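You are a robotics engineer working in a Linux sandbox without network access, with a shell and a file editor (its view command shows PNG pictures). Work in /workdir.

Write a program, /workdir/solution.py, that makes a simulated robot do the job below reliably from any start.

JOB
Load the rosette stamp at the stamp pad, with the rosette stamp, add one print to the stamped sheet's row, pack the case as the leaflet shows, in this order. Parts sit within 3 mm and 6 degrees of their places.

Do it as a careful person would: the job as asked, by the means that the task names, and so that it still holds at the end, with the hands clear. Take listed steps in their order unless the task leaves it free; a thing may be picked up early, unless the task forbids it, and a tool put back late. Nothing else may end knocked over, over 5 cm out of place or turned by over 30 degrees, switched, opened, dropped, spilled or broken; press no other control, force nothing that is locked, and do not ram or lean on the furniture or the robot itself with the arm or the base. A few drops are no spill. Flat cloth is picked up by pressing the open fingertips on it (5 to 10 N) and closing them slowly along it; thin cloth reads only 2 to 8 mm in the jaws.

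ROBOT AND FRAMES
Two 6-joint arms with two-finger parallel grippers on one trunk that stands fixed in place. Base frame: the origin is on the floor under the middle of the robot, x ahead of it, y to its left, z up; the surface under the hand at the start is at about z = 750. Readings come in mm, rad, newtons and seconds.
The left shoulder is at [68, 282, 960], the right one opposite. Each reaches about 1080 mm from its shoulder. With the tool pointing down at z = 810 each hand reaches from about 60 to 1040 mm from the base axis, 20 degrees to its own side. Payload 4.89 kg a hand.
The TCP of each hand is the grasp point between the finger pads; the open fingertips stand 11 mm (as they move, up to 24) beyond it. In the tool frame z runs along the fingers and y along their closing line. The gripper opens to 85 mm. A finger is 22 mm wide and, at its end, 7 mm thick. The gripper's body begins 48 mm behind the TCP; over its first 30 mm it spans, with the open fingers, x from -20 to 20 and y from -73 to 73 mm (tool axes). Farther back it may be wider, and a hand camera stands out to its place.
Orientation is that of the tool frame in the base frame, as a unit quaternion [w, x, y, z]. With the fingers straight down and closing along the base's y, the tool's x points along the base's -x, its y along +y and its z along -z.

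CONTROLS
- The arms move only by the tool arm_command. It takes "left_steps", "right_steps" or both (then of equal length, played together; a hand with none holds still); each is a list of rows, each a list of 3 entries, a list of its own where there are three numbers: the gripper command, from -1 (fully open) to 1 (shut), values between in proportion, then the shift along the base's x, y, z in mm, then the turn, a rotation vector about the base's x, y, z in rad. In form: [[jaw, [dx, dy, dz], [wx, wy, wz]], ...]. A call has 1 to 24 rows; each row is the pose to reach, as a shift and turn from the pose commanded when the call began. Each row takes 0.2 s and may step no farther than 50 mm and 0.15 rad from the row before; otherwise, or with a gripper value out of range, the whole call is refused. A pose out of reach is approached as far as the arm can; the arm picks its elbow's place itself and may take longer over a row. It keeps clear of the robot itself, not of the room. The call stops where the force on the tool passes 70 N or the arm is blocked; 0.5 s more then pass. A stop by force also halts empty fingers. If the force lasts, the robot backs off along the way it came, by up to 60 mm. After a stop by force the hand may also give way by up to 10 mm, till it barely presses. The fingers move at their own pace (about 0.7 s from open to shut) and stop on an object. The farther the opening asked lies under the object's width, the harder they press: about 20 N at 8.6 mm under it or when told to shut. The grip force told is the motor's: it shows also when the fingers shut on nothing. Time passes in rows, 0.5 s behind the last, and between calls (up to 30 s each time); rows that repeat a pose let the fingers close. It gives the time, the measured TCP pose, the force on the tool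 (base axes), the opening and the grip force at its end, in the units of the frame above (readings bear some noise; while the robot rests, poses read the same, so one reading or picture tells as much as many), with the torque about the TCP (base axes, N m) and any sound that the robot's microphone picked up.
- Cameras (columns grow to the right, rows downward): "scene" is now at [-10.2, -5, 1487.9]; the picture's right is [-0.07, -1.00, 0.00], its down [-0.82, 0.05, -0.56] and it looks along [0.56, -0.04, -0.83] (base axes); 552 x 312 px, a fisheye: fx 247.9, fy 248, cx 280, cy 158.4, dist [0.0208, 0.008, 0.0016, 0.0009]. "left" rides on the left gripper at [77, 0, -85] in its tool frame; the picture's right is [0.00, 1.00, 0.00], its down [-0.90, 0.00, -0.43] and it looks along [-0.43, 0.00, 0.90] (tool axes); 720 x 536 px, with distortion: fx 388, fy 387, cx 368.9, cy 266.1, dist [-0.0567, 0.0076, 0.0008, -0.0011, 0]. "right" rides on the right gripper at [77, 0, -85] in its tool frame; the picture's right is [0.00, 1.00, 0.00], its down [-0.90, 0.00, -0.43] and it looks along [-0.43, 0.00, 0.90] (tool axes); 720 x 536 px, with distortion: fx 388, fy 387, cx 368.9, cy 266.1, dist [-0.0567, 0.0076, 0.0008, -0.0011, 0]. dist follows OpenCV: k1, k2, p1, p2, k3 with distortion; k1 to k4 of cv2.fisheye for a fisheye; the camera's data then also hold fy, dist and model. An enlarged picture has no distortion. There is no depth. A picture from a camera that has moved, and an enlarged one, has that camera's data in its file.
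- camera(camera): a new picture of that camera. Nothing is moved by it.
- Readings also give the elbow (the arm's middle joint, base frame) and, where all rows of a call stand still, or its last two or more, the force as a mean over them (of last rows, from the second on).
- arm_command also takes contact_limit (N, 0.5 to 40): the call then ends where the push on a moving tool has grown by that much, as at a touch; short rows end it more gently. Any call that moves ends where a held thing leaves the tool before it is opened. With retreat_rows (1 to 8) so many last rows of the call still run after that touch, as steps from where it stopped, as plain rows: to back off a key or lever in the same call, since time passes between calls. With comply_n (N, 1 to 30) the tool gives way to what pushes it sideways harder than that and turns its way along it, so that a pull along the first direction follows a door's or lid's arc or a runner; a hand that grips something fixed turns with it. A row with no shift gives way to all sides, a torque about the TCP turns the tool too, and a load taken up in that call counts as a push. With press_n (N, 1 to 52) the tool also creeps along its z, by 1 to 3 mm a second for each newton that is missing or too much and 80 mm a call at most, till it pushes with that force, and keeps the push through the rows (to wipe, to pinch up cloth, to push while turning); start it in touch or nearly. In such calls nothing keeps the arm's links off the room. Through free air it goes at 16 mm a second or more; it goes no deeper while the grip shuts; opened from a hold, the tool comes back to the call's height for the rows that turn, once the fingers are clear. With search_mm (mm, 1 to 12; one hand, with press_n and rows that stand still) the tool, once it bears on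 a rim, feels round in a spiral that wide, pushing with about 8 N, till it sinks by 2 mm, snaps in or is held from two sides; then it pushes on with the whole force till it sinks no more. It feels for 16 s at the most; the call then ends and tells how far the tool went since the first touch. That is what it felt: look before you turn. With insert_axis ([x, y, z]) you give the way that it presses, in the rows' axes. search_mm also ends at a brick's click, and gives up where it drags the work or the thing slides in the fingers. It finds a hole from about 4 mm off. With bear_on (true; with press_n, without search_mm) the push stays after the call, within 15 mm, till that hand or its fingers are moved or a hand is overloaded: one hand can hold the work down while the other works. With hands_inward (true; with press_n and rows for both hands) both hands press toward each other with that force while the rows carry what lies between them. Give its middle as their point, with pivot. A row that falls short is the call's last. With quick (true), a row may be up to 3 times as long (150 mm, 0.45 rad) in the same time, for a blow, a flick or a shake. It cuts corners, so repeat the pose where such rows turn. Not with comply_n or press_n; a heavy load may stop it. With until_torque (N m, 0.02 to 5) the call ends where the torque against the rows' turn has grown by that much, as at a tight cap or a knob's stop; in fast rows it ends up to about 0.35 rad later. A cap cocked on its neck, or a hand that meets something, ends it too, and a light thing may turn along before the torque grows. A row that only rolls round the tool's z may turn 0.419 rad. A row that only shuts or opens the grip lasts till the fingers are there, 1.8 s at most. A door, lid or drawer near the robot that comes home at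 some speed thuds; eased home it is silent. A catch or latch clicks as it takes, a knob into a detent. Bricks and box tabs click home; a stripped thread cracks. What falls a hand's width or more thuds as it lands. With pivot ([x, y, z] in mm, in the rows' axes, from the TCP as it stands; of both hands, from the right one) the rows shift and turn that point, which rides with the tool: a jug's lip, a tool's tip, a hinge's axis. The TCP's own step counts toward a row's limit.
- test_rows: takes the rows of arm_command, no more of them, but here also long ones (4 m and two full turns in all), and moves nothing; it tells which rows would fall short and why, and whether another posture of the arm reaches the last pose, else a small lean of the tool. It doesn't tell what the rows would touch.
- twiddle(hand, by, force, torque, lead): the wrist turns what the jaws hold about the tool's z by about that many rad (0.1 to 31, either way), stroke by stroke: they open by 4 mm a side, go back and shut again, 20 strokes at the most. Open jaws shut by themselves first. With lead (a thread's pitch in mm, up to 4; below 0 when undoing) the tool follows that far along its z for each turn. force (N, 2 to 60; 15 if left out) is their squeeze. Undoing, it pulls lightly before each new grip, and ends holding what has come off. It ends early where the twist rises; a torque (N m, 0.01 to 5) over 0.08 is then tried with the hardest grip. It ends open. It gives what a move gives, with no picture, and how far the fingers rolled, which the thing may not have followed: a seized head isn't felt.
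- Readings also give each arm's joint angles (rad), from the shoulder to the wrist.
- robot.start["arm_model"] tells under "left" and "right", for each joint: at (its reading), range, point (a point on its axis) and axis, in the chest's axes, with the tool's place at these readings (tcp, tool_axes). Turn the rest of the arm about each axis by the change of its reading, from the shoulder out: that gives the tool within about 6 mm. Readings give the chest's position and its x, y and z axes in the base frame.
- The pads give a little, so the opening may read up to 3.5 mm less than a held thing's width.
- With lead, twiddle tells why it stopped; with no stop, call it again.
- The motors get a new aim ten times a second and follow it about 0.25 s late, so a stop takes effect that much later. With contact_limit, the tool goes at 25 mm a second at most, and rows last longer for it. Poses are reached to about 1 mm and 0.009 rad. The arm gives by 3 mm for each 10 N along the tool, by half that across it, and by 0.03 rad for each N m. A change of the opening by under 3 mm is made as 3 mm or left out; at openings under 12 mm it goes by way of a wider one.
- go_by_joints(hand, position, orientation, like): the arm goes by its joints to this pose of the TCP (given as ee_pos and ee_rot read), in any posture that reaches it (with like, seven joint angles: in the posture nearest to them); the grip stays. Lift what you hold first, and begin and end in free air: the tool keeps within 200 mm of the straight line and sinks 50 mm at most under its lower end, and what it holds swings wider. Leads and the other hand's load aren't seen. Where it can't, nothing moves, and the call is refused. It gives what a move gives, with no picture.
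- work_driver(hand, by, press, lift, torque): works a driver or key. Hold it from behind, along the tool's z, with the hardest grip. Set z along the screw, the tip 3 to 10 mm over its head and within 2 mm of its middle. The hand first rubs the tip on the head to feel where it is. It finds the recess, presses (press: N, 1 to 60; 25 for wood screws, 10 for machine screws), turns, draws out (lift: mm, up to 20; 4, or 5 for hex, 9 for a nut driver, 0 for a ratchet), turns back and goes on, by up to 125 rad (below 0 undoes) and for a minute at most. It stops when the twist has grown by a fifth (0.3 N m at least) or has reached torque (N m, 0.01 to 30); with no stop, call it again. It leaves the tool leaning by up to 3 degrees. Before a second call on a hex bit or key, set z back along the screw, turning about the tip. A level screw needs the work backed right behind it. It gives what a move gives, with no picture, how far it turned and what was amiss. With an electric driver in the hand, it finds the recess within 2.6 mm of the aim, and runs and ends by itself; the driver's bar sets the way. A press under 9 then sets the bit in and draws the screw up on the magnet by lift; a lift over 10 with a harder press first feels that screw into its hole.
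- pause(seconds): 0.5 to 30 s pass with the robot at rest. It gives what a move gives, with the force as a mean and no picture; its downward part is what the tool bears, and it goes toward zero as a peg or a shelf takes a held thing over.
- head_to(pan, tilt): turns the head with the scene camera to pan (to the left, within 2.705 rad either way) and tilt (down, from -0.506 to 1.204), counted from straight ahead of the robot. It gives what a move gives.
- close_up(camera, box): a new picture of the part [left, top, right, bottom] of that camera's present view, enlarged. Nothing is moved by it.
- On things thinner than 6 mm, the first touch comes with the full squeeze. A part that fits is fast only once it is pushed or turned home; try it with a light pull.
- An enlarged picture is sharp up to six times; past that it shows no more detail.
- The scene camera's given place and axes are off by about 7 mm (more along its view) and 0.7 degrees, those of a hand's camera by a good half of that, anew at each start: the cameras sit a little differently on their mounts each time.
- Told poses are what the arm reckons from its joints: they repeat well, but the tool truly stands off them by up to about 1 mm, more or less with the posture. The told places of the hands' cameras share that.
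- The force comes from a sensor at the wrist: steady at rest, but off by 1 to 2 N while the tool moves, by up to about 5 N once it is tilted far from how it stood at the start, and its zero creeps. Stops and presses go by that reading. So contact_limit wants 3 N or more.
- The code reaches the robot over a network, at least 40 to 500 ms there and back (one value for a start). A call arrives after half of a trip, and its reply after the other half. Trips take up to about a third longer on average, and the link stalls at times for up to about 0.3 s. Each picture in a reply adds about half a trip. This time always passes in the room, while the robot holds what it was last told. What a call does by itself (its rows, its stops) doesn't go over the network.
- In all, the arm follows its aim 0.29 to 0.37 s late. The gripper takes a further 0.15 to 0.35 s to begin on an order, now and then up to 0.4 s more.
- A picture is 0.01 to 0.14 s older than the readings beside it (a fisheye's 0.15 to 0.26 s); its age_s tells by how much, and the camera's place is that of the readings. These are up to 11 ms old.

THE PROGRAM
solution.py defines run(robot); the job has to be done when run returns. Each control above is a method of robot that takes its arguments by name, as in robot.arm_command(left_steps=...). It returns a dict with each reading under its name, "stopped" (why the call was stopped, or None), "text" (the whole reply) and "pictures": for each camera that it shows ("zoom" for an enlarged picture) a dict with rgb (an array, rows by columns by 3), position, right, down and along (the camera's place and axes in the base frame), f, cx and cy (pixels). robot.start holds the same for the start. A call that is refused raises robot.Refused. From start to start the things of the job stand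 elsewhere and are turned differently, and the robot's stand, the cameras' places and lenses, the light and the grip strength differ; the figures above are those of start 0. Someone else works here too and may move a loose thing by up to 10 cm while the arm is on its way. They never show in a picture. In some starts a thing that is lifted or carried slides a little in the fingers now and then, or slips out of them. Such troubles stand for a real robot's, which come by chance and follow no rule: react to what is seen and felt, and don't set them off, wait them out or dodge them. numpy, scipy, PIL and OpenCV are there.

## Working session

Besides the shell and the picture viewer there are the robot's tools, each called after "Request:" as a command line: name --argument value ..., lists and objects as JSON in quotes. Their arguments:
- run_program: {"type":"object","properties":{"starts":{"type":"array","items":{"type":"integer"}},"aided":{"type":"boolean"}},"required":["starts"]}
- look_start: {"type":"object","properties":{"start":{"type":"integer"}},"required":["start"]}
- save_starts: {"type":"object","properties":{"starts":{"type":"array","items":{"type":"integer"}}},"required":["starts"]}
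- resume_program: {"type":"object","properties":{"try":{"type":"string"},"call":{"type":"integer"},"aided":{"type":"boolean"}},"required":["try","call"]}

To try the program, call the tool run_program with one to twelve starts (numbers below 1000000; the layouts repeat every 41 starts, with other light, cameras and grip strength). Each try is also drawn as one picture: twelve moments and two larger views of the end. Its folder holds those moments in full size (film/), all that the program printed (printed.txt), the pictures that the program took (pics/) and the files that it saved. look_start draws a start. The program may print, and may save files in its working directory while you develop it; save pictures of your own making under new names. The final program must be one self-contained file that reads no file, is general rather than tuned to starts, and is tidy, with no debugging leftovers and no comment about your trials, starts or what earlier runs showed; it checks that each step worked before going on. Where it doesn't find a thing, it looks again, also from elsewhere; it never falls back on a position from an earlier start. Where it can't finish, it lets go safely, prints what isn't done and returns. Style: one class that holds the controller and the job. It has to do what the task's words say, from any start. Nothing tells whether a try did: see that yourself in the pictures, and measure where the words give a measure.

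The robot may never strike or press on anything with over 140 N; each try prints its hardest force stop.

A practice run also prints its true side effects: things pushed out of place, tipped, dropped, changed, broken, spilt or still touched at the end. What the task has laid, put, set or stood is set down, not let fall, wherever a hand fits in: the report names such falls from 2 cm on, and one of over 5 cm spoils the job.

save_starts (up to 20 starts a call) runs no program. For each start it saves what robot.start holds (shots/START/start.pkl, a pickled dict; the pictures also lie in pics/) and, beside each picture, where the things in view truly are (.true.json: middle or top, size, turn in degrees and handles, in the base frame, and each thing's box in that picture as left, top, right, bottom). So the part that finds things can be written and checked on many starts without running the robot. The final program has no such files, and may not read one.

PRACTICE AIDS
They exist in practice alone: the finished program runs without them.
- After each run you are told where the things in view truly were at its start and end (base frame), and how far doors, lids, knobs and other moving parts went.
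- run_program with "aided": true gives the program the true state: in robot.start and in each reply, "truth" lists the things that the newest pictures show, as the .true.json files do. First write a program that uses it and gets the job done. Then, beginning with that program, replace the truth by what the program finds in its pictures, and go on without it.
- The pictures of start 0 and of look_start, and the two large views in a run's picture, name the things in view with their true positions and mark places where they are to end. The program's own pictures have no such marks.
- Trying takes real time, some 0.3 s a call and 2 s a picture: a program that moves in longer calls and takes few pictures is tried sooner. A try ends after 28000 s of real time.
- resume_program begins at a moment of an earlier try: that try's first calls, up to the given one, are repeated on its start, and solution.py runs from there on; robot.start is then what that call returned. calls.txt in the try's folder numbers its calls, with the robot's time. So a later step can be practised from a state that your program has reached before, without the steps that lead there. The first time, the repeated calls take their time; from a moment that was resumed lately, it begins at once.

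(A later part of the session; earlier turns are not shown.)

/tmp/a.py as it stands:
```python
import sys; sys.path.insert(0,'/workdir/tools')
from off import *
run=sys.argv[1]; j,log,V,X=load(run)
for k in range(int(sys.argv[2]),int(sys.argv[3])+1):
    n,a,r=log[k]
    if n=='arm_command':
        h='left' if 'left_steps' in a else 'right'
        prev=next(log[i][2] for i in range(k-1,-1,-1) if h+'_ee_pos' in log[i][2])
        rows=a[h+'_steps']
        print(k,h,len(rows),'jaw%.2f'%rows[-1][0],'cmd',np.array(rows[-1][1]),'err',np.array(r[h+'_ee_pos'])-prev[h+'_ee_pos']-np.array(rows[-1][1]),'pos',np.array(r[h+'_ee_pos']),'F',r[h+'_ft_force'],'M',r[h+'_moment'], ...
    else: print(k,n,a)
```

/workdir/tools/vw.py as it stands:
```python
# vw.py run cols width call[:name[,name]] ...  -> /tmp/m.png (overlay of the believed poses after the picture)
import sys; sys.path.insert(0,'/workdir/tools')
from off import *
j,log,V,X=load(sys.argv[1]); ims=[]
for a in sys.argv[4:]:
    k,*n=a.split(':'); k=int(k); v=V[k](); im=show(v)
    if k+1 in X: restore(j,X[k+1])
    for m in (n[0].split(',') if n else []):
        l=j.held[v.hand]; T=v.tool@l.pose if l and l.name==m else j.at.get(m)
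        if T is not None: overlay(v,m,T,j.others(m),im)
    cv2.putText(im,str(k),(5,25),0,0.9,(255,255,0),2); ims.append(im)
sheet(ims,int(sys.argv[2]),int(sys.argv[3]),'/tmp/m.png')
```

Request:
run_program --starts '[112,113,114,115,116,117,118,119,120,121,122,123]' --aided true

```text
start 112: the program ran to its end; ended at 669 s after 294 calls; force stops 0; side effects: none; picture: runs/026_start112/film.png
truly, at the start (base frame, mm): rosette stamp middle [874.0, 88.0, 763.0], turned -118.0 degrees; stamp pad middle [812.0, 180.0, 757.0], turned -85.0 degrees; stamped sheet middle [772.0, -91.0, 750.0], its own corners [[624.0, 15.0, 750.0], [623.0, -195.0, 750.0], [920.0, -196.0, 750.0], [921.0, 14.0, 750.0]], 100% lying open; stamp case middle [558.0, -347.0, 756.0], turned -64.0 degrees; stamp pad lid middle [811.0, 180.0, 758.0], turned -85.0 degrees; star stamp middle [791.0, 91.0, 763.0], turned -80.0 degrees; heart stamp middle [880.0, -235.0, 767.0], turned -61.0 degrees; sun stamp middle [878.0, -282.0, 767.0], turned -97.0 degrees; moon stamp middle [881.0, -323.0, 767.0], turned -67.0 degrees; flower stamp middle [838.0, -237.0, 767.0], turned -61.0 degrees; arrow stamp middle [835.0, -324.0, 767.0], turned -78.0 degrees; clear hood middle [730.0, -338.0, 778.0], turned -95.0 degrees; drop stamp middle [838.0, -367.0, 767.0], turned -112.0 degrees; leaf stamp middle [833.0, -285.0, 767.0], turned -64.0 degrees; tick stamp middle [882.0, -369.0, 767.0], turned -91.0 degrees; picture stamp tray middle [859.0, -302.0, 756.0], turned -90.0 degrees
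truly, at the end (base frame, mm): rosette stamp middle [578.0, -343.0, 769.0], turned 115.0 degrees; stamp pad middle [529.0, -286.0, 763.0], turned -65.0 degrees; stamped sheet middle [772.0, -91.0, 750.0], its own corners [[624.0, 15.0, 750.0], [623.0, -195.0, 750.0], [920.0, -196.0, 750.0], [921.0, 14.0, 750.0]], 100% lying open; stamp case middle [558.0, -347.0, 756.0], turned -64.0 degrees; stamp pad lid middle [528.0, -286.0, 764.0], turned -65.0 degrees; star stamp middle [593.0, -374.0, 769.0], turned -137.0 degrees; heart stamp middle [607.0, -403.0, 769.0], turned -65.0 degrees; sun stamp middle [621.0, -433.0, 769.0], turned -125.0 degrees; moon stamp middle [543.0, -360.0, 769.0], turned -64.0 degrees; flower stamp middle [557.0, -390.0, 769.0], turned -136.0 degrees; arrow stamp middle [571.0, -421.0, 769.0], turned -64.0 degrees; clear hood middle [558.0, -347.0, 784.0], turned -64.0 degrees; rocker blotter middle [630.0, -765.0, 778.0], turned -84.0 degrees
truly, parts that move: red ink pad lid turns from 0 (shut) to 125 (open) degrees: -0 at the start, -0 to -0 on the way, -0 at the end; phrase stamp wheel turns from 0 (shut) to 270 (open) degrees: 0 at the start, 0 to 0 on the way, 0 at the end; pre-inked stamp top slides from 0 (shut) to 8 (open) mm: -0 at the start, -0 to -0 on the way, -0 at the end
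The print is made and the case is packed.
real 807 cpu 70 pictures 101 145

start 113: the program ran to its end; ended at 598 s after 302 calls; force stops 0; side effects: none; picture: runs/026_start113/film.png
truly, at the start (base frame, mm): rosette stamp middle [676.0, 139.0, 763.0], turned -101.0 degrees; stamp pad middle [762.0, 176.0, 757.0], turned -82.0 degrees; stamped sheet middle [672.0, -90.0, 750.0], its own corners [[524.0, 15.0, 750.0], [523.0, -195.0, 750.0], [820.0, -196.0, 750.0], [821.0, 14.0, 750.0]], 100% lying open; stamp case middle [445.0, -333.0, 756.0], turned 49.0 degrees; stamp pad lid middle [761.0, 176.0, 758.0], turned -82.0 degrees; star stamp middle [618.0, 114.0, 763.0], turned -71.0 degrees; heart stamp middle [768.0, -294.0, 767.0], turned -57.0 degrees; sun stamp middle [768.0, -341.0, 767.0], turned -93.0 degrees; moon stamp middle [775.0, -382.0, 767.0], turned -63.0 degrees; flower stamp middle [725.0, -299.0, 767.0], turned -57.0 degrees; arrow stamp middle [729.0, -386.0, 767.0], turned -73.0 degrees; clear hood middle [627.0, -348.0, 778.0], turned -90.0 degrees; leaf stamp middle [724.0, -347.0, 767.0], turned -60.0 degrees; drop stamp middle [735.0, -429.0, 767.0], turned -108.0 degrees; picture stamp tray middle [751.0, -363.0, 756.0], turned -86.0 degrees; tick stamp middle [778.0, -428.0, 767.0], turned -87.0 degrees
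truly, at the end (base frame, mm): rosette stamp middle [434.0, -316.0, 769.0], turned -131.0 degrees; stamp pad middle [402.0, -385.0, 763.0], turned 49.0 degrees; stamped sheet middle [672.0, -90.0, 750.0], its own corners [[524.0, 15.0, 750.0], [523.0, -195.0, 750.0], [820.0, -196.0, 750.0], [821.0, 14.0, 750.0]], 100% lying open; stamp case middle [445.0, -333.0, 756.0], turned 49.0 degrees; stamp pad lid middle [403.0, -385.0, 764.0], turned 49.0 degrees; star stamp middle [455.0, -291.0, 769.0], turned -167.0 degrees; heart stamp middle [476.0, -266.0, 769.0], turned 49.0 degrees; sun stamp middle [499.0, -240.0, 769.0], turned -71.0 degrees; moon stamp middle [465.0, -342.0, 769.0], turned 50.0 degrees; flower stamp middle [485.0, -317.0, 769.0], turned -22.0 degrees; arrow stamp middle [507.0, -292.0, 769.0], turned 50.0 degrees; clear hood middle [445.0, -333.0, 784.0], turned -130.0 degrees; rocker blotter middle [530.0, -765.0, 778.0], turned -84.0 degrees; phrase stamp middle [630.0, -735.0, 794.0], turned -95.0 degrees; invoice middle [605.0, -575.0, 750.0], its own corners [[496.0, -507.0, 750.0], [504.0, -654.0, 750.0], [714.0, -643.0, 750.0], [706.0, -496.0, 750.0]], 100% lying open; phrase stamp wheel middle [630.0, -739.0, 762.0], turned to 0.0 degrees (shut 0.0, open 270.0)
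truly, parts that move: red ink pad lid turns from 0 (shut) to 125 (open) degrees: -0 at the start, -0 to -0 on the way, -0 at the end; phrase stamp wheel turns from 0 (shut) to 270 (open) degrees: 0 at the start, 0 to 0 on the way, 0 at the end
Trying again: the rosette slipped out of the fingers.
The print is made and the case is packed.
real 762 cpu 68 pictures 103 119

start 114: the program ran to its end; ended at 592 s after 304 calls; force stops 0; side effects: none; picture: runs/026_start114/film.png
truly, at the start (base frame, mm): rosette stamp middle [878.0, 166.0, 763.0], turned -114.0 degrees; stamp pad middle [853.0, 256.0, 757.0], turned -86.0 degrees; stamped sheet middle [772.0, 9.0, 750.0], its own corners [[624.0, 115.0, 750.0], [623.0, -95.0, 750.0], [920.0, -96.0, 750.0], [921.0, 114.0, 750.0]], 100% lying open; stamp case middle [585.0, -237.0, 756.0], turned -82.0 degrees; stamp pad lid middle [852.0, 256.0, 758.0], turned -86.0 degrees; star stamp middle [757.0, 176.0, 763.0], turned 81.0 degrees; heart stamp middle [877.0, -158.0, 767.0], turned -61.0 degrees; sun stamp middle [874.0, -204.0, 767.0], turned -97.0 degrees; moon stamp middle [877.0, -246.0, 767.0], turned -68.0 degrees; flower stamp middle [834.0, -160.0, 767.0], turned -61.0 degrees; arrow stamp middle [831.0, -247.0, 767.0], turned -78.0 degrees; clear hood middle [725.0, -237.0, 778.0], turned 96.0 degrees; invoice middle [705.0, -475.0, 750.0], its own corners [[596.0, -407.0, 750.0], [604.0, -555.0, 750.0], [814.0, -544.0, 750.0], [806.0, -396.0, 750.0]], 100% lying open; drop stamp middle [834.0, -290.0, 767.0], turned -112.0 degrees; leaf stamp middle [829.0, -208.0, 767.0], turned -64.0 degrees; tick stamp middle [877.0, -292.0, 767.0], turned -91.0 degrees
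truly, at the end (base frame, mm): rosette stamp middle [605.0, -240.0, 769.0], turned 97.0 degrees; stamp pad middle [576.0, -170.0, 763.0], turned -83.0 degrees; stamped sheet middle [772.0, 9.0, 750.0], its own corners [[624.0, 115.0, 750.0], [623.0, -95.0, 750.0], [920.0, -96.0, 750.0], [921.0, 114.0, 750.0]], 100% lying open; stamp case middle [585.0, -237.0, 756.0], turned -82.0 degrees; stamp pad lid middle [575.0, -170.0, 764.0], turned -82.0 degrees; star stamp middle [610.0, -273.0, 769.0], turned 61.0 degrees; heart stamp middle [614.0, -305.0, 769.0], turned -82.0 degrees; sun stamp middle [619.0, -338.0, 769.0], turned -143.0 degrees; moon stamp middle [566.0, -245.0, 769.0], turned -82.0 degrees; flower stamp middle [571.0, -278.0, 769.0], turned -154.0 degrees; arrow stamp middle [574.0, -311.0, 769.0], turned -82.0 degrees; clear hood middle [585.0, -236.0, 784.0], turned 97.0 degrees; rocker blotter middle [630.0, -665.0, 778.0], turned -84.0 degrees
truly, parts that move: red ink pad lid turns from 0 (shut) to 125 (open) degrees: -0 at the start, -0 to -0 on the way, -0 at the end
The print is made and the case is packed.
real 758 cpu 69 pictures 105 130

start 115: the program ran to its end; ended at 717 s after 326 calls; force stops 0; side effects: none; picture: runs/026_start115/film.png
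truly, at the start (base frame, mm): rosette stamp middle [902.0, 196.0, 763.0], turned -138.0 degrees; stamp pad middle [851.0, 365.0, 757.0], turned -96.0 degrees; stamped sheet middle [822.0, 59.0, 750.0], its own corners [[674.0, 165.0, 750.0], [673.0, -45.0, 750.0], [970.0, -46.0, 750.0], [971.0, 164.0, 750.0]], 100% lying open; stamp case middle [636.0, -200.0, 756.0], turned -103.0 degrees; stamp pad lid middle [849.0, 365.0, 758.0], turned -96.0 degrees; star stamp middle [778.0, 226.0, 763.0], turned -122.0 degrees; heart stamp middle [927.0, -108.0, 767.0], turned -61.0 degrees; sun stamp middle [924.0, -155.0, 767.0], turned -97.0 degrees; moon stamp middle [927.0, -196.0, 767.0], turned -68.0 degrees; flower stamp middle [884.0, -110.0, 767.0], turned -61.0 degrees; arrow stamp middle [881.0, -197.0, 767.0], turned -78.0 degrees; clear hood middle [784.0, -193.0, 778.0], turned -95.0 degrees; invoice middle [755.0, -425.0, 750.0], its own corners [[646.0, -357.0, 750.0], [654.0, -505.0, 750.0], [864.0, -494.0, 750.0], [856.0, -346.0, 750.0]], 100% lying open; drop stamp middle [884.0, -240.0, 767.0], turned -112.0 degrees; leaf stamp middle [879.0, -158.0, 767.0], turned -64.0 degrees; tick stamp middle [927.0, -242.0, 767.0], turned -91.0 degrees
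truly, at the end (base frame, mm): rosette stamp middle [654.0, -209.0, 769.0], turned 77.0 degrees; stamp pad middle [651.0, -133.0, 763.0], turned -102.0 degrees; stamped sheet middle [822.0, 59.0, 750.0], its own corners [[674.0, 165.0, 750.0], [673.0, -45.0, 750.0], [970.0, -46.0, 750.0], [971.0, 164.0, 750.0]], 100% lying open; stamp case middle [636.0, -200.0, 756.0], turned -103.0 degrees; stamp pad lid middle [650.0, -132.0, 764.0], turned -103.0 degrees; star stamp middle [647.0, -242.0, 769.0], turned -175.0 degrees; heart stamp middle [640.0, -274.0, 769.0], turned -103.0 degrees; sun stamp middle [633.0, -306.0, 769.0], turned -103.0 degrees; moon stamp middle [616.0, -200.0, 769.0], turned -102.0 degrees; flower stamp middle [609.0, -233.0, 769.0], turned -30.0 degrees; arrow stamp middle [601.0, -265.0, 769.0], turned -103.0 degrees; clear hood middle [637.0, -199.0, 784.0], turned -103.0 degrees
truly, parts that move: red ink pad lid turns from 0 (shut) to 125 (open) degrees: -0 at the start, -0 to -0 on the way, -0 at the end; phrase stamp wheel turns from 0 (shut) to 270 (open) degrees: 0 at the start, 0 to 0 on the way, 0 at the end
Trying again: the pad slipped out of the fingers.
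The print is made and the case is packed.
real 882 cpu 70 pictures 111 157

start 116: the program ran to its end; ended at 581 s after 311 calls; force stops 0; side effects: none; picture: runs/026_start116/film.png
truly, at the start (base frame, mm): rosette stamp middle [784.0, 228.0, 763.0], turned -111.0 degrees; stamp pad middle [712.0, 364.0, 757.0], turned -43.0 degrees; stamped sheet middle [672.0, 59.0, 750.0], its own corners [[524.0, 165.0, 750.0], [523.0, -45.0, 750.0], [820.0, -46.0, 750.0], [821.0, 164.0, 750.0]], 100% lying open; stamp case middle [475.0, -205.0, 756.0], turned -98.0 degrees; stamp pad lid middle [711.0, 363.0, 758.0], turned -43.0 degrees; star stamp middle [589.0, 278.0, 763.0], turned 29.0 degrees; heart stamp middle [766.0, -128.0, 767.0], turned -62.0 degrees; sun stamp middle [762.0, -175.0, 767.0], turned -98.0 degrees; moon stamp middle [765.0, -216.0, 767.0], turned -69.0 degrees; flower stamp middle [724.0, -129.0, 767.0], turned -62.0 degrees; arrow stamp middle [719.0, -216.0, 767.0], turned -79.0 degrees; clear hood middle [619.0, -184.0, 778.0], turned -88.0 degrees; drop stamp middle [721.0, -259.0, 767.0], turned -113.0 degrees; tick stamp middle [765.0, -262.0, 767.0], turned -92.0 degrees; leaf stamp middle [718.0, -177.0, 767.0], turned -65.0 degrees; picture stamp tray middle [743.0, -195.0, 756.0], turned -91.0 degrees
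truly, at the end (base frame, mm): rosette stamp middle [495.0, -214.0, 769.0], turned 82.0 degrees; stamp pad middle [485.0, -139.0, 763.0], turned -98.0 degrees; stamped sheet middle [672.0, 59.0, 750.0], its own corners [[524.0, 165.0, 750.0], [523.0, -45.0, 750.0], [820.0, -46.0, 750.0], [821.0, 164.0, 750.0]], 100% lying open; stamp case middle [476.0, -205.0, 756.0], turned -98.0 degrees; stamp pad lid middle [484.0, -139.0, 764.0], turned -98.0 degrees; star stamp middle [490.0, -247.0, 769.0], turned -26.0 degrees; heart stamp middle [485.0, -279.0, 769.0], turned -97.0 degrees; sun stamp middle [481.0, -311.0, 769.0], turned -68.0 degrees; moon stamp middle [455.0, -208.0, 769.0], turned -98.0 degrees; flower stamp middle [451.0, -241.0, 769.0], turned -26.0 degrees; arrow stamp middle [446.0, -273.0, 769.0], turned -98.0 degrees; clear hood middle [475.0, -205.0, 784.0], turned -98.0 degrees; rocker blotter middle [530.0, -615.0, 778.0], turned -84.0 degrees; seal press lever middle [570.0, -863.0, 832.0], turned to -0.0 degrees (shut 0.0, open 31.0); phrase stamp middle [630.0, -585.0, 794.0], turned -95.0 degrees; seal press die middle [570.0, -807.0, 770.0], slid to -0.0 (shut 0.0, open 4.0)
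truly, parts that move: red ink pad lid turns from 0 (shut) to 125 (open) degrees: -0 at the start, -0 to -0 on the way, -0 at the end; phrase stamp wheel turns from 0 (shut) to 270 (open) degrees: 0 at the start, 0 to 0 on the way, 0 at the end; blue ink pad lid turns from 0 (shut) to 125 (open) degrees: -0 at the start, -0 to -0 on the way, -0 at the end; seal press lever turns from 0 (shut) to 31 (open) degrees: -0 at the start, -0 to -0 on the way, -0 at the end; seal press die slides from 0 (shut) to 4 (open) mm: -0 at the start, -0 to -0 on the way, -0 at the end
The print is made and the case is packed.
real 773 cpu 71 pictures 107 133

start 117: the program ran to its end; ended at 583 s after 305 calls; force stops 0; side effects: none; picture: runs/026_start117/film.png
truly, at the start (base frame, mm): rosette stamp middle [756.0, 204.0, 763.0], turned -113.0 degrees; stamp pad middle [801.0, 298.0, 757.0], turned -48.0 degrees; stamped sheet middle [722.0, 59.0, 750.0], its own corners [[574.0, 165.0, 750.0], [573.0, -45.0, 750.0], [870.0, -46.0, 750.0], [871.0, 164.0, 750.0]], 100% lying open; stamp case middle [520.0, -211.0, 756.0], turned -69.0 degrees; stamp pad lid middle [800.0, 297.0, 758.0], turned -48.0 degrees; star stamp middle [616.0, 228.0, 763.0], turned -170.0 degrees; heart stamp middle [814.0, -95.0, 767.0], turned -55.0 degrees; sun stamp middle [817.0, -142.0, 767.0], turned -91.0 degrees; moon stamp middle [825.0, -182.0, 767.0], turned -61.0 degrees; flower stamp middle [772.0, -102.0, 767.0], turned -54.0 degrees; arrow stamp middle [779.0, -188.0, 767.0], turned -71.0 degrees; clear hood middle [673.0, -188.0, 778.0], turned -89.0 degrees; leaf stamp middle [773.0, -150.0, 767.0], turned -58.0 degrees; drop stamp middle [787.0,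 -231.0, 767.0], turned -105.0 degrees; picture stamp tray middle [800.0, -164.0, 756.0], turned -83.0 degrees; tick stamp middle [830.0, -228.0, 767.0], turned -85.0 degrees
truly, at the end (base frame, mm): rosette stamp middle [541.0, -209.0, 769.0], turned 112.0 degrees; stamp pad middle [496.0, -149.0, 763.0], turned -69.0 degrees; stamped sheet middle [722.0, 59.0, 750.0], its own corners [[574.0, 165.0, 750.0], [573.0, -45.0, 750.0], [870.0, -46.0, 750.0], [871.0, 164.0, 750.0]], 100% lying open; stamp case middle [520.0, -211.0, 756.0], turned -69.0 degrees; stamp pad lid middle [495.0, -149.0, 764.0], turned -69.0 degrees; star stamp middle [552.0, -239.0, 769.0], turned 148.0 degrees; heart stamp middle [565.0, -270.0, 769.0], turned -70.0 degrees; sun stamp middle [577.0, -301.0, 769.0], turned -128.0 degrees; moon stamp middle [504.0, -223.0, 769.0], turned -69.0 degrees; flower stamp middle [515.0, -254.0, 769.0], turned -141.0 degrees; arrow stamp middle [528.0, -284.0, 769.0], turned -68.0 degrees; clear hood middle [521.0, -211.0, 784.0], turned -69.0 degrees; rocker blotter middle [580.0, -615.0, 778.0], turned -84.0 degrees; seal press lever middle [620.0, -863.0, 832.0], turned to -0.0 degrees (shut 0.0, open 31.0); seal press die middle [620.0, -807.0, 770.0], slid to -0.0 (shut 0.0, open 4.0); phrase stamp middle [680.0, -585.0, 794.0], turned -95.0 degrees
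truly, parts that move: red ink pad lid turns from 0 (shut) to 125 (open) degrees: -0 at the start, -0 to -0 on the way, -0 at the end; seal press lever turns from 0 (shut) to 31 (open) degrees: -0 at the start, -0 to -0 on the way, -0 at the end; seal press die slides from 0 (shut) to 4 (open) mm: -0 at the start, -0 to -0 on the way, -0 at the end
The print is made and the case is packed.
real 746 cpu 69 pictures 105 127

start 118: the program ran to its end; ended at 646 s after 316 calls; force stops 0; side effects: none; picture: runs/026_start118/film.png
truly, at the start (base frame, mm): rosette stamp middle [841.0, 268.0, 763.0], turned -112.0 degrees; stamp pad middle [818.0, 407.0, 757.0], turned -75.0 degrees; stamped sheet middle [772.0, 109.0, 750.0], its own corners [[624.0, 215.0, 750.0], [623.0, 5.0, 750.0], [920.0, 4.0, 750.0], [921.0, 214.0, 750.0]], 100% lying open; stamp case middle [596.0, -133.0, 756.0], turned -95.0 degrees; stamp pad lid middle [817.0, 407.0, 758.0], turned -75.0 degrees; star stamp middle [783.0, 239.0, 763.0], turned 172.0 degrees; heart stamp middle [858.0, -68.0, 767.0], turned -54.0 degrees; sun stamp middle [860.0, -114.0, 767.0], turned -90.0 degrees; moon stamp middle [869.0, -155.0, 767.0], turned -61.0 degrees; flower stamp middle [816.0, -75.0, 767.0], turned -54.0 degrees; arrow stamp middle [823.0, -161.0, 767.0], turned -71.0 degrees; clear hood middle [720.0, -147.0, 778.0], turned -89.0 degrees; leaf stamp middle [817.0, -123.0, 767.0], turned -57.0 degrees; invoice middle [705.0, -375.0, 750.0], its own corners [[596.0, -307.0, 750.0], [604.0, -455.0, 750.0], [814.0, -444.0, 750.0], [806.0, -296.0, 750.0]], 100% lying open; drop stamp middle [831.0, -204.0, 767.0], turned -105.0 degrees; picture stamp tray middle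 [844.0, -137.0, 756.0], turned -83.0 degrees
truly, at the end (base frame, mm): rosette stamp middle [616.0, -139.0, 769.0], turned -95.0 degrees; stamp pad middle [602.0, -66.0, 763.0], turned -94.0 degrees; stamped sheet middle [772.0, 109.0, 750.0], its own corners [[624.0, 215.0, 750.0], [623.0, 5.0, 750.0], [920.0, 4.0, 750.0], [921.0, 214.0, 750.0]], 100% lying open; stamp case middle [596.0, -133.0, 756.0], turned -95.0 degrees; stamp pad lid middle [601.0, -66.0, 764.0], turned -94.0 degrees; star stamp middle [613.0, -174.0, 769.0], turned 122.0 degrees; heart stamp middle [610.0, -205.0, 769.0], turned -94.0 degrees; sun stamp middle [608.0, -238.0, 769.0], turned -35.0 degrees; flower stamp middle [574.0, -169.0, 769.0], turned -23.0 degrees; arrow stamp middle [571.0, -202.0, 769.0], turned -95.0 degrees; clear hood middle [596.0, -132.0, 784.0], turned -95.0 degrees; rocker blotter middle [630.0, -565.0, 778.0], turned -84.0 degrees; seal press lever middle [670.0, -813.0, 832.0], turned to -0.0 degrees (shut 0.0, open 31.0)
truly, parts that move: seal press lever turns from 0 (shut) to 31 (open) degrees: -0 at the start, -0 to -0 on the way, -0 at the end; red ink pad lid turns from 0 (shut) to 125 (open) degrees: -0 at the start, -0 to -0 on the way, -0 at the end
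The print is made and the case is packed.
real 808 cpu 71 pictures 105 126

start 119: the program ran to its end; ended at 727 s after 302 calls; force stops 0; side effects: none; picture: runs/026_start119/film.png
truly, at the start (base frame, mm): rosette stamp middle [754.0, 264.0, 763.0], turned 87.0 degrees; stamp pad middle [758.0, 379.0, 757.0], turned -72.0 degrees; stamped sheet middle [672.0, 109.0, 750.0], its own corners [[524.0, 215.0, 750.0], [523.0, 5.0, 750.0], [820.0, 4.0, 750.0], [821.0, 214.0, 750.0]], 100% lying open; stamp case middle [447.0, -151.0, 756.0], turned 128.0 degrees; stamp pad lid middle [757.0, 378.0, 758.0], turned -72.0 degrees; star stamp middle [630.0, 311.0, 763.0], turned 26.0 degrees; heart stamp middle [771.0, -85.0, 767.0], turned -57.0 degrees; sun stamp middle [772.0, -131.0, 767.0], turned -93.0 degrees; moon stamp middle [778.0, -172.0, 767.0], turned -64.0 degrees; flower stamp middle [729.0, -90.0, 767.0], turned -57.0 degrees; arrow stamp middle [732.0, -176.0, 767.0], turned -74.0 degrees; clear hood middle [627.0, -148.0, 778.0], turned -90.0 degrees; leaf stamp middle [727.0, -138.0, 767.0], turned -60.0 degrees; drop stamp middle [738.0, -219.0, 767.0], turned -108.0 degrees; invoice middle [605.0, -375.0, 750.0], its own corners [[496.0, -307.0, 750.0], [504.0, -454.0, 750.0], [714.0, -444.0, 750.0], [706.0, -296.0, 750.0]], 100% lying open; picture stamp tray middle [754.0, -153.0, 756.0], turned -86.0 degrees
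truly, at the end (base frame, mm): rosette stamp middle [428.0, -160.0, 769.0], turned 128.0 degrees; stamp pad middle [489.0, -206.0, 763.0], turned 127.0 degrees; stamped sheet middle [672.0, 109.0, 750.0], its own corners [[524.0, 215.0, 750.0], [523.0, 5.0, 750.0], [820.0, 4.0, 750.0], [821.0, 214.0, 750.0]], 100% lying open; stamp case middle [447.0, -151.0, 756.0], turned 128.0 degrees; stamp pad lid middle [490.0, -205.0, 764.0], turned 127.0 degrees; star stamp middle [408.0, -132.0, 769.0], turned -14.0 degrees; heart stamp middle [387.0, -106.0, 769.0], turned 127.0 degrees; sun stamp middle [368.0, -81.0, 769.0], turned -142.0 degrees; flower stamp middle [439.0, -109.0, 769.0], turned -89.0 degrees; arrow stamp middle [420.0, -83.0, 769.0], turned 130.0 degrees; clear hood middle [448.0, -151.0, 784.0], turned -52.0 degrees; seal press lever middle [570.0, -813.0, 832.0], turned to -0.0 degrees (shut 0.0, open 31.0); rocker blotter middle [530.0, -565.0, 778.0], turned -84.0 degrees; seal press die middle [570.0, -757.0, 770.0], slid to -0.0 (shut 0.0, open 4.0); seal press middle [570.0, -805.0, 778.0], turned 180.0 degrees; phrase stamp middle [630.0, -535.0, 794.0], turned -95.0 degrees
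truly, parts that move: red ink pad lid turns from 0 (shut) to 125 (open) degrees: -0 at the start, -0 to -0 on the way, -0 at the end; pre-inked stamp top slides from 0 (shut) to 8 (open) mm: -0 at the start, -0 to -0 on the way, -0 at the end; blue ink pad lid turns from 0 (shut) to 125 (open) degrees: -0 at the start, -0 to -0 on the way, -0 at the end; seal press lever turns from 0 (shut) to 31 (open) degrees: -0 at the start, -0 to -0 on the way, -0 at the end; seal press die slides from 0 (shut) to 4 (open) mm: -0 at the start, -0 to -0 on the way, -0 at the end
The print is made and the case is packed.
real 852 cpu 65 pictures 103 152

start 120: the program ran to its end; ended at 644 s after 306 calls; force stops 0; side effects: none; picture: runs/026_start120/film.png
truly, at the start (base frame, mm): rosette stamp middle [813.0, 262.0, 763.0], turned -122.0 degrees; stamp pad middle [917.0, 355.0, 757.0], turned -93.0 degrees; stamped sheet middle [772.0, 109.0, 750.0], its own corners [[624.0, 215.0, 750.0], [623.0, 5.0, 750.0], [920.0, 4.0, 750.0], [921.0, 214.0, 750.0]], 100% lying open; stamp case middle [603.0, -154.0, 756.0], turned -82.0 degrees; stamp pad lid middle [916.0, 355.0, 758.0], turned -93.0 degrees; star stamp middle [866.0, 243.0, 763.0], turned -175.0 degrees; heart stamp middle [877.0, -58.0, 767.0], turned -61.0 degrees; sun stamp middle [874.0, -104.0, 767.0], turned -97.0 degrees; moon stamp middle [877.0, -146.0, 767.0], turned -68.0 degrees; flower stamp middle [834.0, -60.0, 767.0], turned -61.0 degrees; arrow stamp middle [831.0, -147.0, 767.0], turned -78.0 degrees; clear hood middle [733.0, -163.0, 778.0], turned -88.0 degrees; invoice middle [705.0, -375.0, 750.0], its own corners [[596.0, -307.0, 750.0], [604.0, -455.0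, 750.0], [814.0, -444.0, 750.0], [806.0, -296.0, 750.0]], 100% lying open; drop stamp middle [834.0, -190.0, 767.0], turned -112.0 degrees; leaf stamp middle [829.0, -108.0, 767.0], turned -64.0 degrees; tick stamp middle [877.0, -192.0, 767.0], turned -91.0 degrees
truly, at the end (base frame, mm): rosette stamp middle [624.0, -157.0, 769.0], turned 98.0 degrees; stamp pad middle [594.0, -87.0, 763.0], turned -81.0 degrees; stamped sheet middle [772.0, 109.0, 750.0], its own corners [[624.0, 215.0, 750.0], [623.0, 5.0, 750.0], [920.0, 4.0, 750.0], [921.0, 214.0, 750.0]], 100% lying open; stamp case middle [603.0, -154.0, 756.0], turned -82.0 degrees; stamp pad lid middle [593.0, -87.0, 764.0], turned -81.0 degrees; star stamp middle [629.0, -190.0, 769.0], turned 135.0 degrees; heart stamp middle [633.0, -222.0, 769.0], turned -82.0 degrees; sun stamp middle [639.0, -255.0, 769.0], turned -171.0 degrees; moon stamp middle [585.0, -163.0, 769.0], turned -82.0 degrees; flower stamp middle [590.0, -195.0, 769.0], turned -154.0 degrees; arrow stamp middle [595.0, -228.0, 769.0], turned -82.0 degrees; clear hood middle [604.0, -155.0, 784.0], turned -82.0 degrees; rocker blotter middle [630.0, -565.0, 778.0], turned -84.0 degrees; seal press lever middle [670.0, -813.0, 832.0], turned to -0.0 degrees (shut 0.0, open 31.0)
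truly, parts that move: red ink pad lid turns from 0 (shut) to 125 (open) degrees: -0 at the start, -0 to -0 on the way, -0 at the end; seal press lever turns from 0 (shut) to 31 (open) degrees: -0 at the start, -0 to -0 on the way, -0 at the end
The print is made and the case is packed.
real 771 cpu 67 pictures 105 135

start 121: the program ran to its end; ended at 287 s after 135 calls; force stops 0; side effects: none; picture: runs/026_start121/film.png
truly, at the start (base frame, mm): rosette stamp middle [876.0, 221.0, 763.0], turned -106.0 degrees; stamp pad middle [879.0, 315.0, 757.0], turned -30.0 degrees; stamped sheet middle [822.0, 10.0, 750.0], its own corners [[674.0, 115.0, 750.0], [673.0, -95.0, 750.0], [970.0, -96.0, 750.0], [971.0, 114.0, 750.0]], 100% lying open; stamp case middle [616.0, -260.0, 756.0], turned -94.0 degrees; stamp pad lid middle [878.0, 314.0, 758.0], turned -30.0 degrees; star stamp middle [787.0, 240.0, 763.0], turned -77.0 degrees; heart stamp middle [930.0, -152.0, 767.0], turned -62.0 degrees; sun stamp middle [927.0, -198.0, 767.0], turned -98.0 degrees; flower stamp middle [888.0, -153.0, 767.0], turned -62.0 degrees; clear hood middle [792.0, -252.0, 778.0], turned -91.0 degrees; rocker blotter middle [680.0, -665.0, 778.0], turned -84.0 degrees
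truly, at the end (base frame, mm): rosette stamp middle [876.0, 221.0, 763.0], turned -106.0 degrees; stamp pad middle [797.0, 261.0, 761.0], turned -29.0 degrees; stamped sheet middle [822.0, 10.0, 750.0], its own corners [[674.0, 115.0, 750.0], [673.0, -95.0, 750.0], [970.0, -96.0, 750.0], [971.0, 114.0, 750.0]], 100% lying open; stamp case middle [616.0, -260.0, 756.0], turned -94.0 degrees; stamp pad lid middle [587.0, 40.0, 756.0], turned -25.0 degrees; star stamp middle [778.0, 228.0, 765.0], turned -78.0 degrees; heart stamp middle [930.0, -152.0, 767.0], turned -62.0 degrees; moon stamp middle [929.0, -240.0, 767.0], turned -69.0 degrees; flower stamp middle [888.0, -153.0, 767.0], turned -62.0 degrees; arrow stamp middle [883.0, -239.0, 767.0], turned -79.0 degrees; clear hood middle [792.0, -252.0, 778.0], turned -91.0 degrees
truly, parts that move: red ink pad lid turns from 0 (shut) to 125 (open) degrees: -0 at the start, -0 to -0 on the way, -0 at the end
Trying again: the pad slipped out of the fingers.
Trying again: the fingers did not get down to the pad.
Trying again: the fingers did not get down to the pad.
Trying again: the fingers did not get down to the pad.
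Trying again: the fingers did not get down to the pad.
Trying again: the fingers did not get down to the pad.
Trying again: the fingers did not get down to the pad.
Stopped: the fingers did not get down to the pad.
Not done: bring the pad within reach of both hands; load the rosette stamp and add the print; free both hands for packing; pack the pad; pack the lid; pack the rosette; pack the star; find the stamps in the tray; pack the heart; pack the sun; pack the moon; pack the flower; pack the arrow; check the case's contents; pack the hood.
real 320 cpu 22 pictures 49 61

start 122: the program ran to its end; ended at 656 s after 309 calls; force stops 0; side effects: none; picture: runs/026_start122/film.png
truly, at the start (base frame, mm): rosette stamp middle [900.0, 259.0, 763.0], turned -154.0 degrees; stamp pad middle [885.0, 377.0, 757.0], turned -75.0 degrees; stamped sheet middle [772.0, 109.0, 750.0], its own corners [[624.0, 215.0, 750.0], [623.0, 5.0, 750.0], [920.0, 4.0, 750.0], [921.0, 214.0, 750.0]], 100% lying open; stamp case middle [546.0, -118.0, 756.0], turned 78.0 degrees; stamp pad lid middle [884.0, 376.0, 758.0], turned -75.0 degrees; star stamp middle [784.0, 288.0, 763.0], turned -167.0 degrees; heart stamp middle [879.0, -62.0, 767.0], turned -69.0 degrees; sun stamp middle [870.0, -108.0, 767.0], turned -105.0 degrees; moon stamp middle [868.0, -150.0, 767.0], turned -75.0 degrees; flower stamp middle [836.0, -59.0, 767.0], turned -68.0 degrees; arrow stamp middle [822.0, -144.0, 767.0], turned -85.0 degrees; clear hood middle [695.0, -148.0, 778.0], turned -90.0 degrees; invoice middle [705.0, -375.0, 750.0], its own corners [[596.0, -307.0, 750.0], [604.0, -455.0, 750.0], [814.0, -444.0, 750.0], [806.0, -296.0, 750.0]], 100% lying open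; drop stamp middle [819.0, -188.0, 767.0], turned -119.0 degrees; tick stamp middle [862.0, -195.0, 767.0], turned -99.0 degrees; leaf stamp middle [825.0, -106.0, 767.0], turned -72.0 degrees
truly, at the end (base frame, mm): rosette stamp middle [528.0, -109.0, 769.0], turned 78.0 degrees; stamp pad middle [532.0, -184.0, 763.0], turned 77.0 degrees; stamped sheet middle [772.0, 109.0, 750.0], its own corners [[624.0, 215.0, 750.0], [623.0, 5.0, 750.0], [920.0, 4.0, 750.0], [921.0, 214.0, 750.0]], 100% lying open; stamp case middle [546.0, -118.0, 756.0], turned 78.0 degrees; stamp pad lid middle [534.0, -184.0, 764.0], turned 77.0 degrees; star stamp middle [535.0, -76.0, 769.0], turned 150.0 degrees; heart stamp middle [543.0, -44.0, 769.0], turned 79.0 degrees; sun stamp middle [550.0, -11.0, 769.0], turned -73.0 degrees; moon stamp middle [568.0, -117.0, 769.0], turned 79.0 degrees; flower stamp middle [575.0, -85.0, 769.0], turned -66.0 degrees; arrow stamp middle [581.0, -51.0, 769.0], turned 78.0 degrees; clear hood middle [547.0, -117.0, 784.0], turned -102.0 degrees; rocker blotter middle [630.0, -565.0, 778.0], turned -84.0 degrees; seal press lever middle [670.0, -813.0, 832.0], turned to -0.0 degrees (shut 0.0, open 31.0)
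truly, parts that move: red ink pad lid turns from 0 (shut) to 125 (open) degrees: -0 at the start, -0 to -0 on the way, -0 at the end; seal press lever turns from 0 (shut) to 31 (open) degrees: -0 at the start, -0 to -0 on the way, -0 at the end
Trying again: the lid is not where it was seen.
The print is made and the case is packed.
real 811 cpu 75 pictures 107 129

start 123: the program ran to its end; ended at 674 s after 320 calls; force stops 0; side effects: none; picture: runs/026_start123/film.png
truly, at the start (base frame, mm): rosette stamp middle [869.0, 141.0, 763.0], turned -109.0 degrees; stamp pad middle [818.0, 233.0, 757.0], turned -59.0 degrees; stamped sheet middle [772.0, 9.0, 750.0], its own corners [[624.0, 115.0, 750.0], [623.0, -95.0, 750.0], [920.0, -96.0, 750.0], [921.0, 114.0, 750.0]], 100% lying open; stamp case middle [561.0, -235.0, 756.0], turned -85.0 degrees; stamp pad lid middle [817.0, 233.0, 758.0], turned -59.0 degrees; star stamp middle [627.0, 168.0, 763.0], turned -60.0 degrees; heart stamp middle [880.0, -197.0, 767.0], turned -70.0 degrees; sun stamp middle [870.0, -243.0, 767.0], turned -106.0 degrees; moon stamp middle [867.0, -284.0, 767.0], turned -77.0 degrees; flower stamp middle [838.0, -193.0, 767.0], turned -70.0 degrees; arrow stamp middle [822.0, -278.0, 767.0], turned -87.0 degrees; clear hood middle [706.0, -248.0, 778.0], turned -82.0 degrees; rocker blotter middle [630.0, -665.0, 778.0], turned -84.0 degrees; phrase stamp middle [730.0, -635.0, 794.0], turned -95.0 degrees; phrase stamp wheel middle [730.0, -639.0, 762.0], turned to 0.0 degrees (shut 0.0, open 270.0)
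truly, at the end (base frame, mm): rosette stamp middle [581.0, -239.0, 769.0], turned 95.0 degrees; stamp pad middle [554.0, -168.0, 763.0], turned -85.0 degrees; stamped sheet middle [772.0, 9.0, 750.0], its own corners [[624.0, 115.0, 750.0], [623.0, -95.0, 750.0], [920.0, -96.0, 750.0], [921.0, 114.0, 750.0]], 100% lying open; stamp case middle [561.0, -235.0, 756.0], turned -85.0 degrees; stamp pad lid middle [553.0, -168.0, 764.0], turned -85.0 degrees; star stamp middle [584.0, -272.0, 769.0], turned -85.0 degrees; heart stamp middle [587.0, -305.0, 769.0], turned -85.0 degrees; sun stamp middle [590.0, -338.0, 769.0], turned -174.0 degrees; moon stamp middle [541.0, -243.0, 769.0], turned -85.0 degrees; flower stamp middle [545.0, -276.0, 769.0], turned -157.0 degrees; arrow stamp middle [547.0, -309.0, 769.0], turned -85.0 degrees; clear hood middle [561.0, -235.0, 784.0], turned -85.0 degrees; rocker blotter middle [630.0, -665.0, 778.0], turned -84.0 degrees
truly, parts that move: phrase stamp wheel turns from 0 (shut) to 270 (open) degrees: 0 at the start, 0 to 0 on the way, 0 at the end; red ink pad lid turns from 0 (shut) to 125 (open) degrees: -0 at the start, -0 to -0 on the way, -0 at the end
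Trying again: the pad is not where it was seen.
The print is made and the case is packed.
real 850 cpu 76 pictures 111 145
```

```bash
cd /workdir; grep -v ">>" runs/026_start121/trace.txt | sed -n '14,60p' | cut -c1-150; python3 /tmp/a.py 026_start121 60 82 | cut -c1-200
```

```text
#52 t113  feel True [-0.44 -0.48  0.86] [-0.4 -0.1  0.4]
#56 t119 spot [602.3 153.2 750.0 | 0.0 t0.0]
#58 t123 exam pad True [878.0 314.2 750.9 | -29.8 t0.0] 1.00 true [879.0, 315.0] 750.0 -30.0 t0
#58 t123 grip pad ('left', [0.0, -0.0, 0.0], [-0.0, 0.0, 23.0])
#60 t128  still pad True [878.1 314.3 750.9 | -29.8 t0.0] 0.98 true [879.0, 315.0] 750.0 -30.0 t0
   #64 STOP stopped in row 8 (left hand): the held thing left the tool; the commanded pose is now the measured one
#64 SETBACK the pad slipped out of the fingers
#66 t141 spot [602.3 153.2 750.0 | 0.0 t0.0]
#68 t145 exam pad False guess [751.0 240.6 750.0 | -28.3 t0.0] 0.05 true [797.0, 260.0] 750.0 -29.0 t8
#72 t153 exam pad True [796.3 258.5 755.0 | -29.4 t8.5] 0.98 true [797.0, 260.0] 750.0 -29.0 t8
#72 t153 grip pad ('left', [0.0, -0.0, 0.0], [-0.0, 0.0, 23.0])
#74 t157  still pad True [796.0 259.0 755.6 | -29.4 t8.1] 0.98 true [797.0, 260.0] 750.0 -29.0 t8
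#77 SETBACK the fingers did not get down to the pad
#79 t166 spot [602.3 153.2 750.0 | 0.0 t0.0]
#81 t170 exam pad True [796.1 258.9 755.1 | -29.3 t8.1] 0.99 true [797.0, 260.0] 750.0 -29.0 t8
#81 t170 grip pad ('left', [180.0, -0.0, 0.0], [0.0, -0.0, 23.0])
#83 t175  still pad True [796.4 258.4 756.3 | -29.5 t8.3] 0.87 true [797.0, 260.0] 750.0 -29.0 t8
#86 SETBACK the fingers did not get down to the pad
#89 t189 spot [602.3 153.2 750.0 | 0.0 t0.0]
#91 t193 exam pad True [796.0 258.8 755.0 | -29.4 t8.1] 0.99 true [797.0, 260.0] 750.0 -29.0 t8
#91 t193 grip pad ('left', [0.0, -0.0, 0.0], [-0.0, 0.0, 23.0])
#93 t197  still pad True [795.9 259.0 755.5 | -29.4 t8.2] 0.98 true [797.0, 260.0] 750.0 -29.0 t8
#96 SETBACK the fingers did not get down to the pad
#98 t206 spot [602.3 153.2 750.0 | 0.0 t0.0]
#100 t210 exam pad True [796.1 259.0 755.1 | -29.3 t8.1] 0.98 true [797.0, 260.0] 750.0 -29.0 t8
#100 t210 grip pad ('left', [180.0, -0.0, 0.0], [0.0, -0.0, 23.0])
#102 t216  still pad True [795.9 258.6 756.6 | -29.5 t8.3] 0.87 true [797.0, 260.0] 750.0 -29.0 t8
#105 SETBACK the fingers did not get down to the pad
#108 t229 spot [602.3 153.2 750.0 | 0.0 t0.0]
#110 t233 exam pad True [796.1 259.0 754.7 | -29.3 t8.1] 1.00 true [797.0, 260.0] 750.0 -29.0 t8
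#110 t233 grip pad ('left', [0.0, -0.0, 0.0], [-0.0, 0.0, 23.0])
#112 t238  still pad True [795.7 259.1 755.4 | -29.4 t8.2] 0.98 true [797.0, 260.0] 750.0 -29.0 t8
#115 SETBACK the fingers did not get down to the pad
#117 t246 spot [602.3 153.2 750.0 | 0.0 t0.0]
#119 t250 exam pad True [795.9 259.2 755.0 | -29.3 t8.1] 0.99 true [797.0, 260.0] 750.0 -29.0 t8
#119 t250 grip pad ('left', [180.0, -0.0, 0.0], [0.0, -0.0, 23.0])
#121 t256  still pad True [796.1 258.6 755.5 | -29.3 t8.2] 0.94 true [797.0, 260.0] 750.0 -29.0 t8
#124 SETBACK the fingers did not get down to the pad
#127 t269 spot [602.3 153.2 750.0 | 0.0 t0.0]
#129 t273 exam pad True [796.2 258.9 755.2 | -29.3 t8.0] 0.99 true [797.0, 261.0] 750.0 -29.0 t8
#129 t273 grip pad ('left', [0.0, -0.0, 0.0], [-0.0, 0.0, 23.0])
#131 t278  still pad True [796.1 259.1 755.5 | -29.3 t8.1] 0.97 true [797.0, 261.0] 750.0 -29.0 t8
#134 SETBACK the fingers did not get down to the pad
60 close_up {'camera': 'left', 'box': [190, 143, 545, 407]}
61 left 11 jaw-0.62 cmd [ -0.62   0.19 -49.83] err [-0.18 -0.09 -0.27] pos [877.9 314.2 773.2] F [-0.5, 0.0, 0.3] M [0.0, -0.05, 0.0] op 69.7 
62 left 1 jaw1.00 cmd [0. 0. 0.] err [ 0.  -0.1  0. ] pos [877.9 314.1 773.2] F [-0.1, 0.0, 0.4] M [-0.03, -0.02, 0.0] op 60.5 
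63 left 8 jaw1.00 cmd [ 0.  0. 34.] err [-0.5  0.3 -0.5] pos [877.4 314.4 806.7] F [0.5, 0.0, -1.2] M [-0.02, 0.09, -0.04] op 60.5 
64 left 15 jaw1.00 cmd [-275.25 -161.4     7.55] err [148.85  87.4    0.95] pos [751.  240.4 815.2] F [0.3, 0.7, -0.2] M [-0.12, 0.08, -0.01] op 9.2 stopped in row 8 (left hand): the held thing left t
65 left 12 jaw1.00 cmd [-152.84 -204.45  178.64] err [-0.26  0.05 -0.64] pos [597.9  36.  993.2] F [0.3, 0.6, -0.4] M [-0.1, 0.07, 0.0] op 0.0 
66 camera {'camera': 'left'}
67 left 15 jaw1.00 cmd [ 180.71  229.43 -136.83] err [0.39 0.07 0.43] pos [779.  265.5 856.8] F [-0.4, 0.3, -0.1] M [-0.05, -0.06, 0.0] op 0.0 
68 close_up {'camera': 'left', 'box': [214, 80, 523, 310]}
69 left 12 jaw-1.00 cmd [-23.13 -25.24 185.92] err [-0.47 -0.46  0.18] pos [ 755.4  239.8 1042.9] F [-0.2, 0.0, -0.4] M [-0.02, 0.0, 0.01] op 85.3 
70 camera {'camera': 'left'}
71 left 9 jaw-1.00 cmd [  79.49   28.38 -186.53] err [ 0.21  0.32 -0.67] pos [835.1 268.5 855.7] F [-0.1, -0.5, 0.0] M [0.08, 0.0, 0.0] op 85.3 
72 close_up {'camera': 'left', 'box': [212, 79, 523, 311]}
73 left 13 jaw-0.62 cmd [-37.16  -7.14 -28.48] err [0.26 0.14 0.48] pos [798.2 261.5 827.7] F [0.0, 0.5, -0.2] M [-0.1, 0.02, 0.0] op 69.4 
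74 close_up {'camera': 'left', 'box': [207, 145, 561, 408]}
75 left 11 jaw-0.62 cmd [ -0.59   0.2  -49.8 ] err [-0.21 -0.7   9.9 ] pos [797.4 261.  787.8] F [-0.1, -1.0, 1.7] M [-0.06, 0.01, 0.01] op 69.7 stopped in row 11 (left hand): the force on the tool ch
76 left 1 jaw-0.62 cmd [0. 0. 0.] err [0.  0.1 0.1] pos [797.4 261.1 787.9] F [-0.2, -0.9, 2.1] M [-0.06, -0.02, 0.02] op 69.7 
77 left 2 jaw-0.62 cmd [ 0.  0. 50.] err [ 0.2  0.6 -1.1] pos [797.6 261.7 836.8] F [-0.8, 0.1, -0.4] M [-0.04, -0.1, -0.03] op 69.4 
78 left 12 jaw-0.62 cmd [-199.44 -225.75  157.04] err [-0.16 -0.25 -0.14] pos [598.   35.7 993.7] F [0.2, 0.2, -0.2] M [-0.04, 0.07, -0.02] op 69.4 
79 camera {'camera': 'left'}
80 left 15 jaw-0.62 cmd [ 224.83  248.9  -137.33] err [0.57 0.   0.53] pos [823.4 284.6 856.9] F [0.0, 0.3, -0.3] M [-0.04, 0.01, -0.01] op 69.4 
81 close_up {'camera': 'left', 'box': [211, 81, 529, 317]}
82 left 23 jaw-0.62 cmd [-25.76 -22.98 -29.49] err [-0.24 -0.22  0.09] pos [797.4 261.4 827.5] F [-0.5, 0.0, 0.7] M [-0.02, -0.07, 0.0] op 69.4 
```

```bash
cd /workdir && python3 tools/vw.py 026_start121 2 480 72:pad,star 74:pad,star
```

```text
(no output)
```

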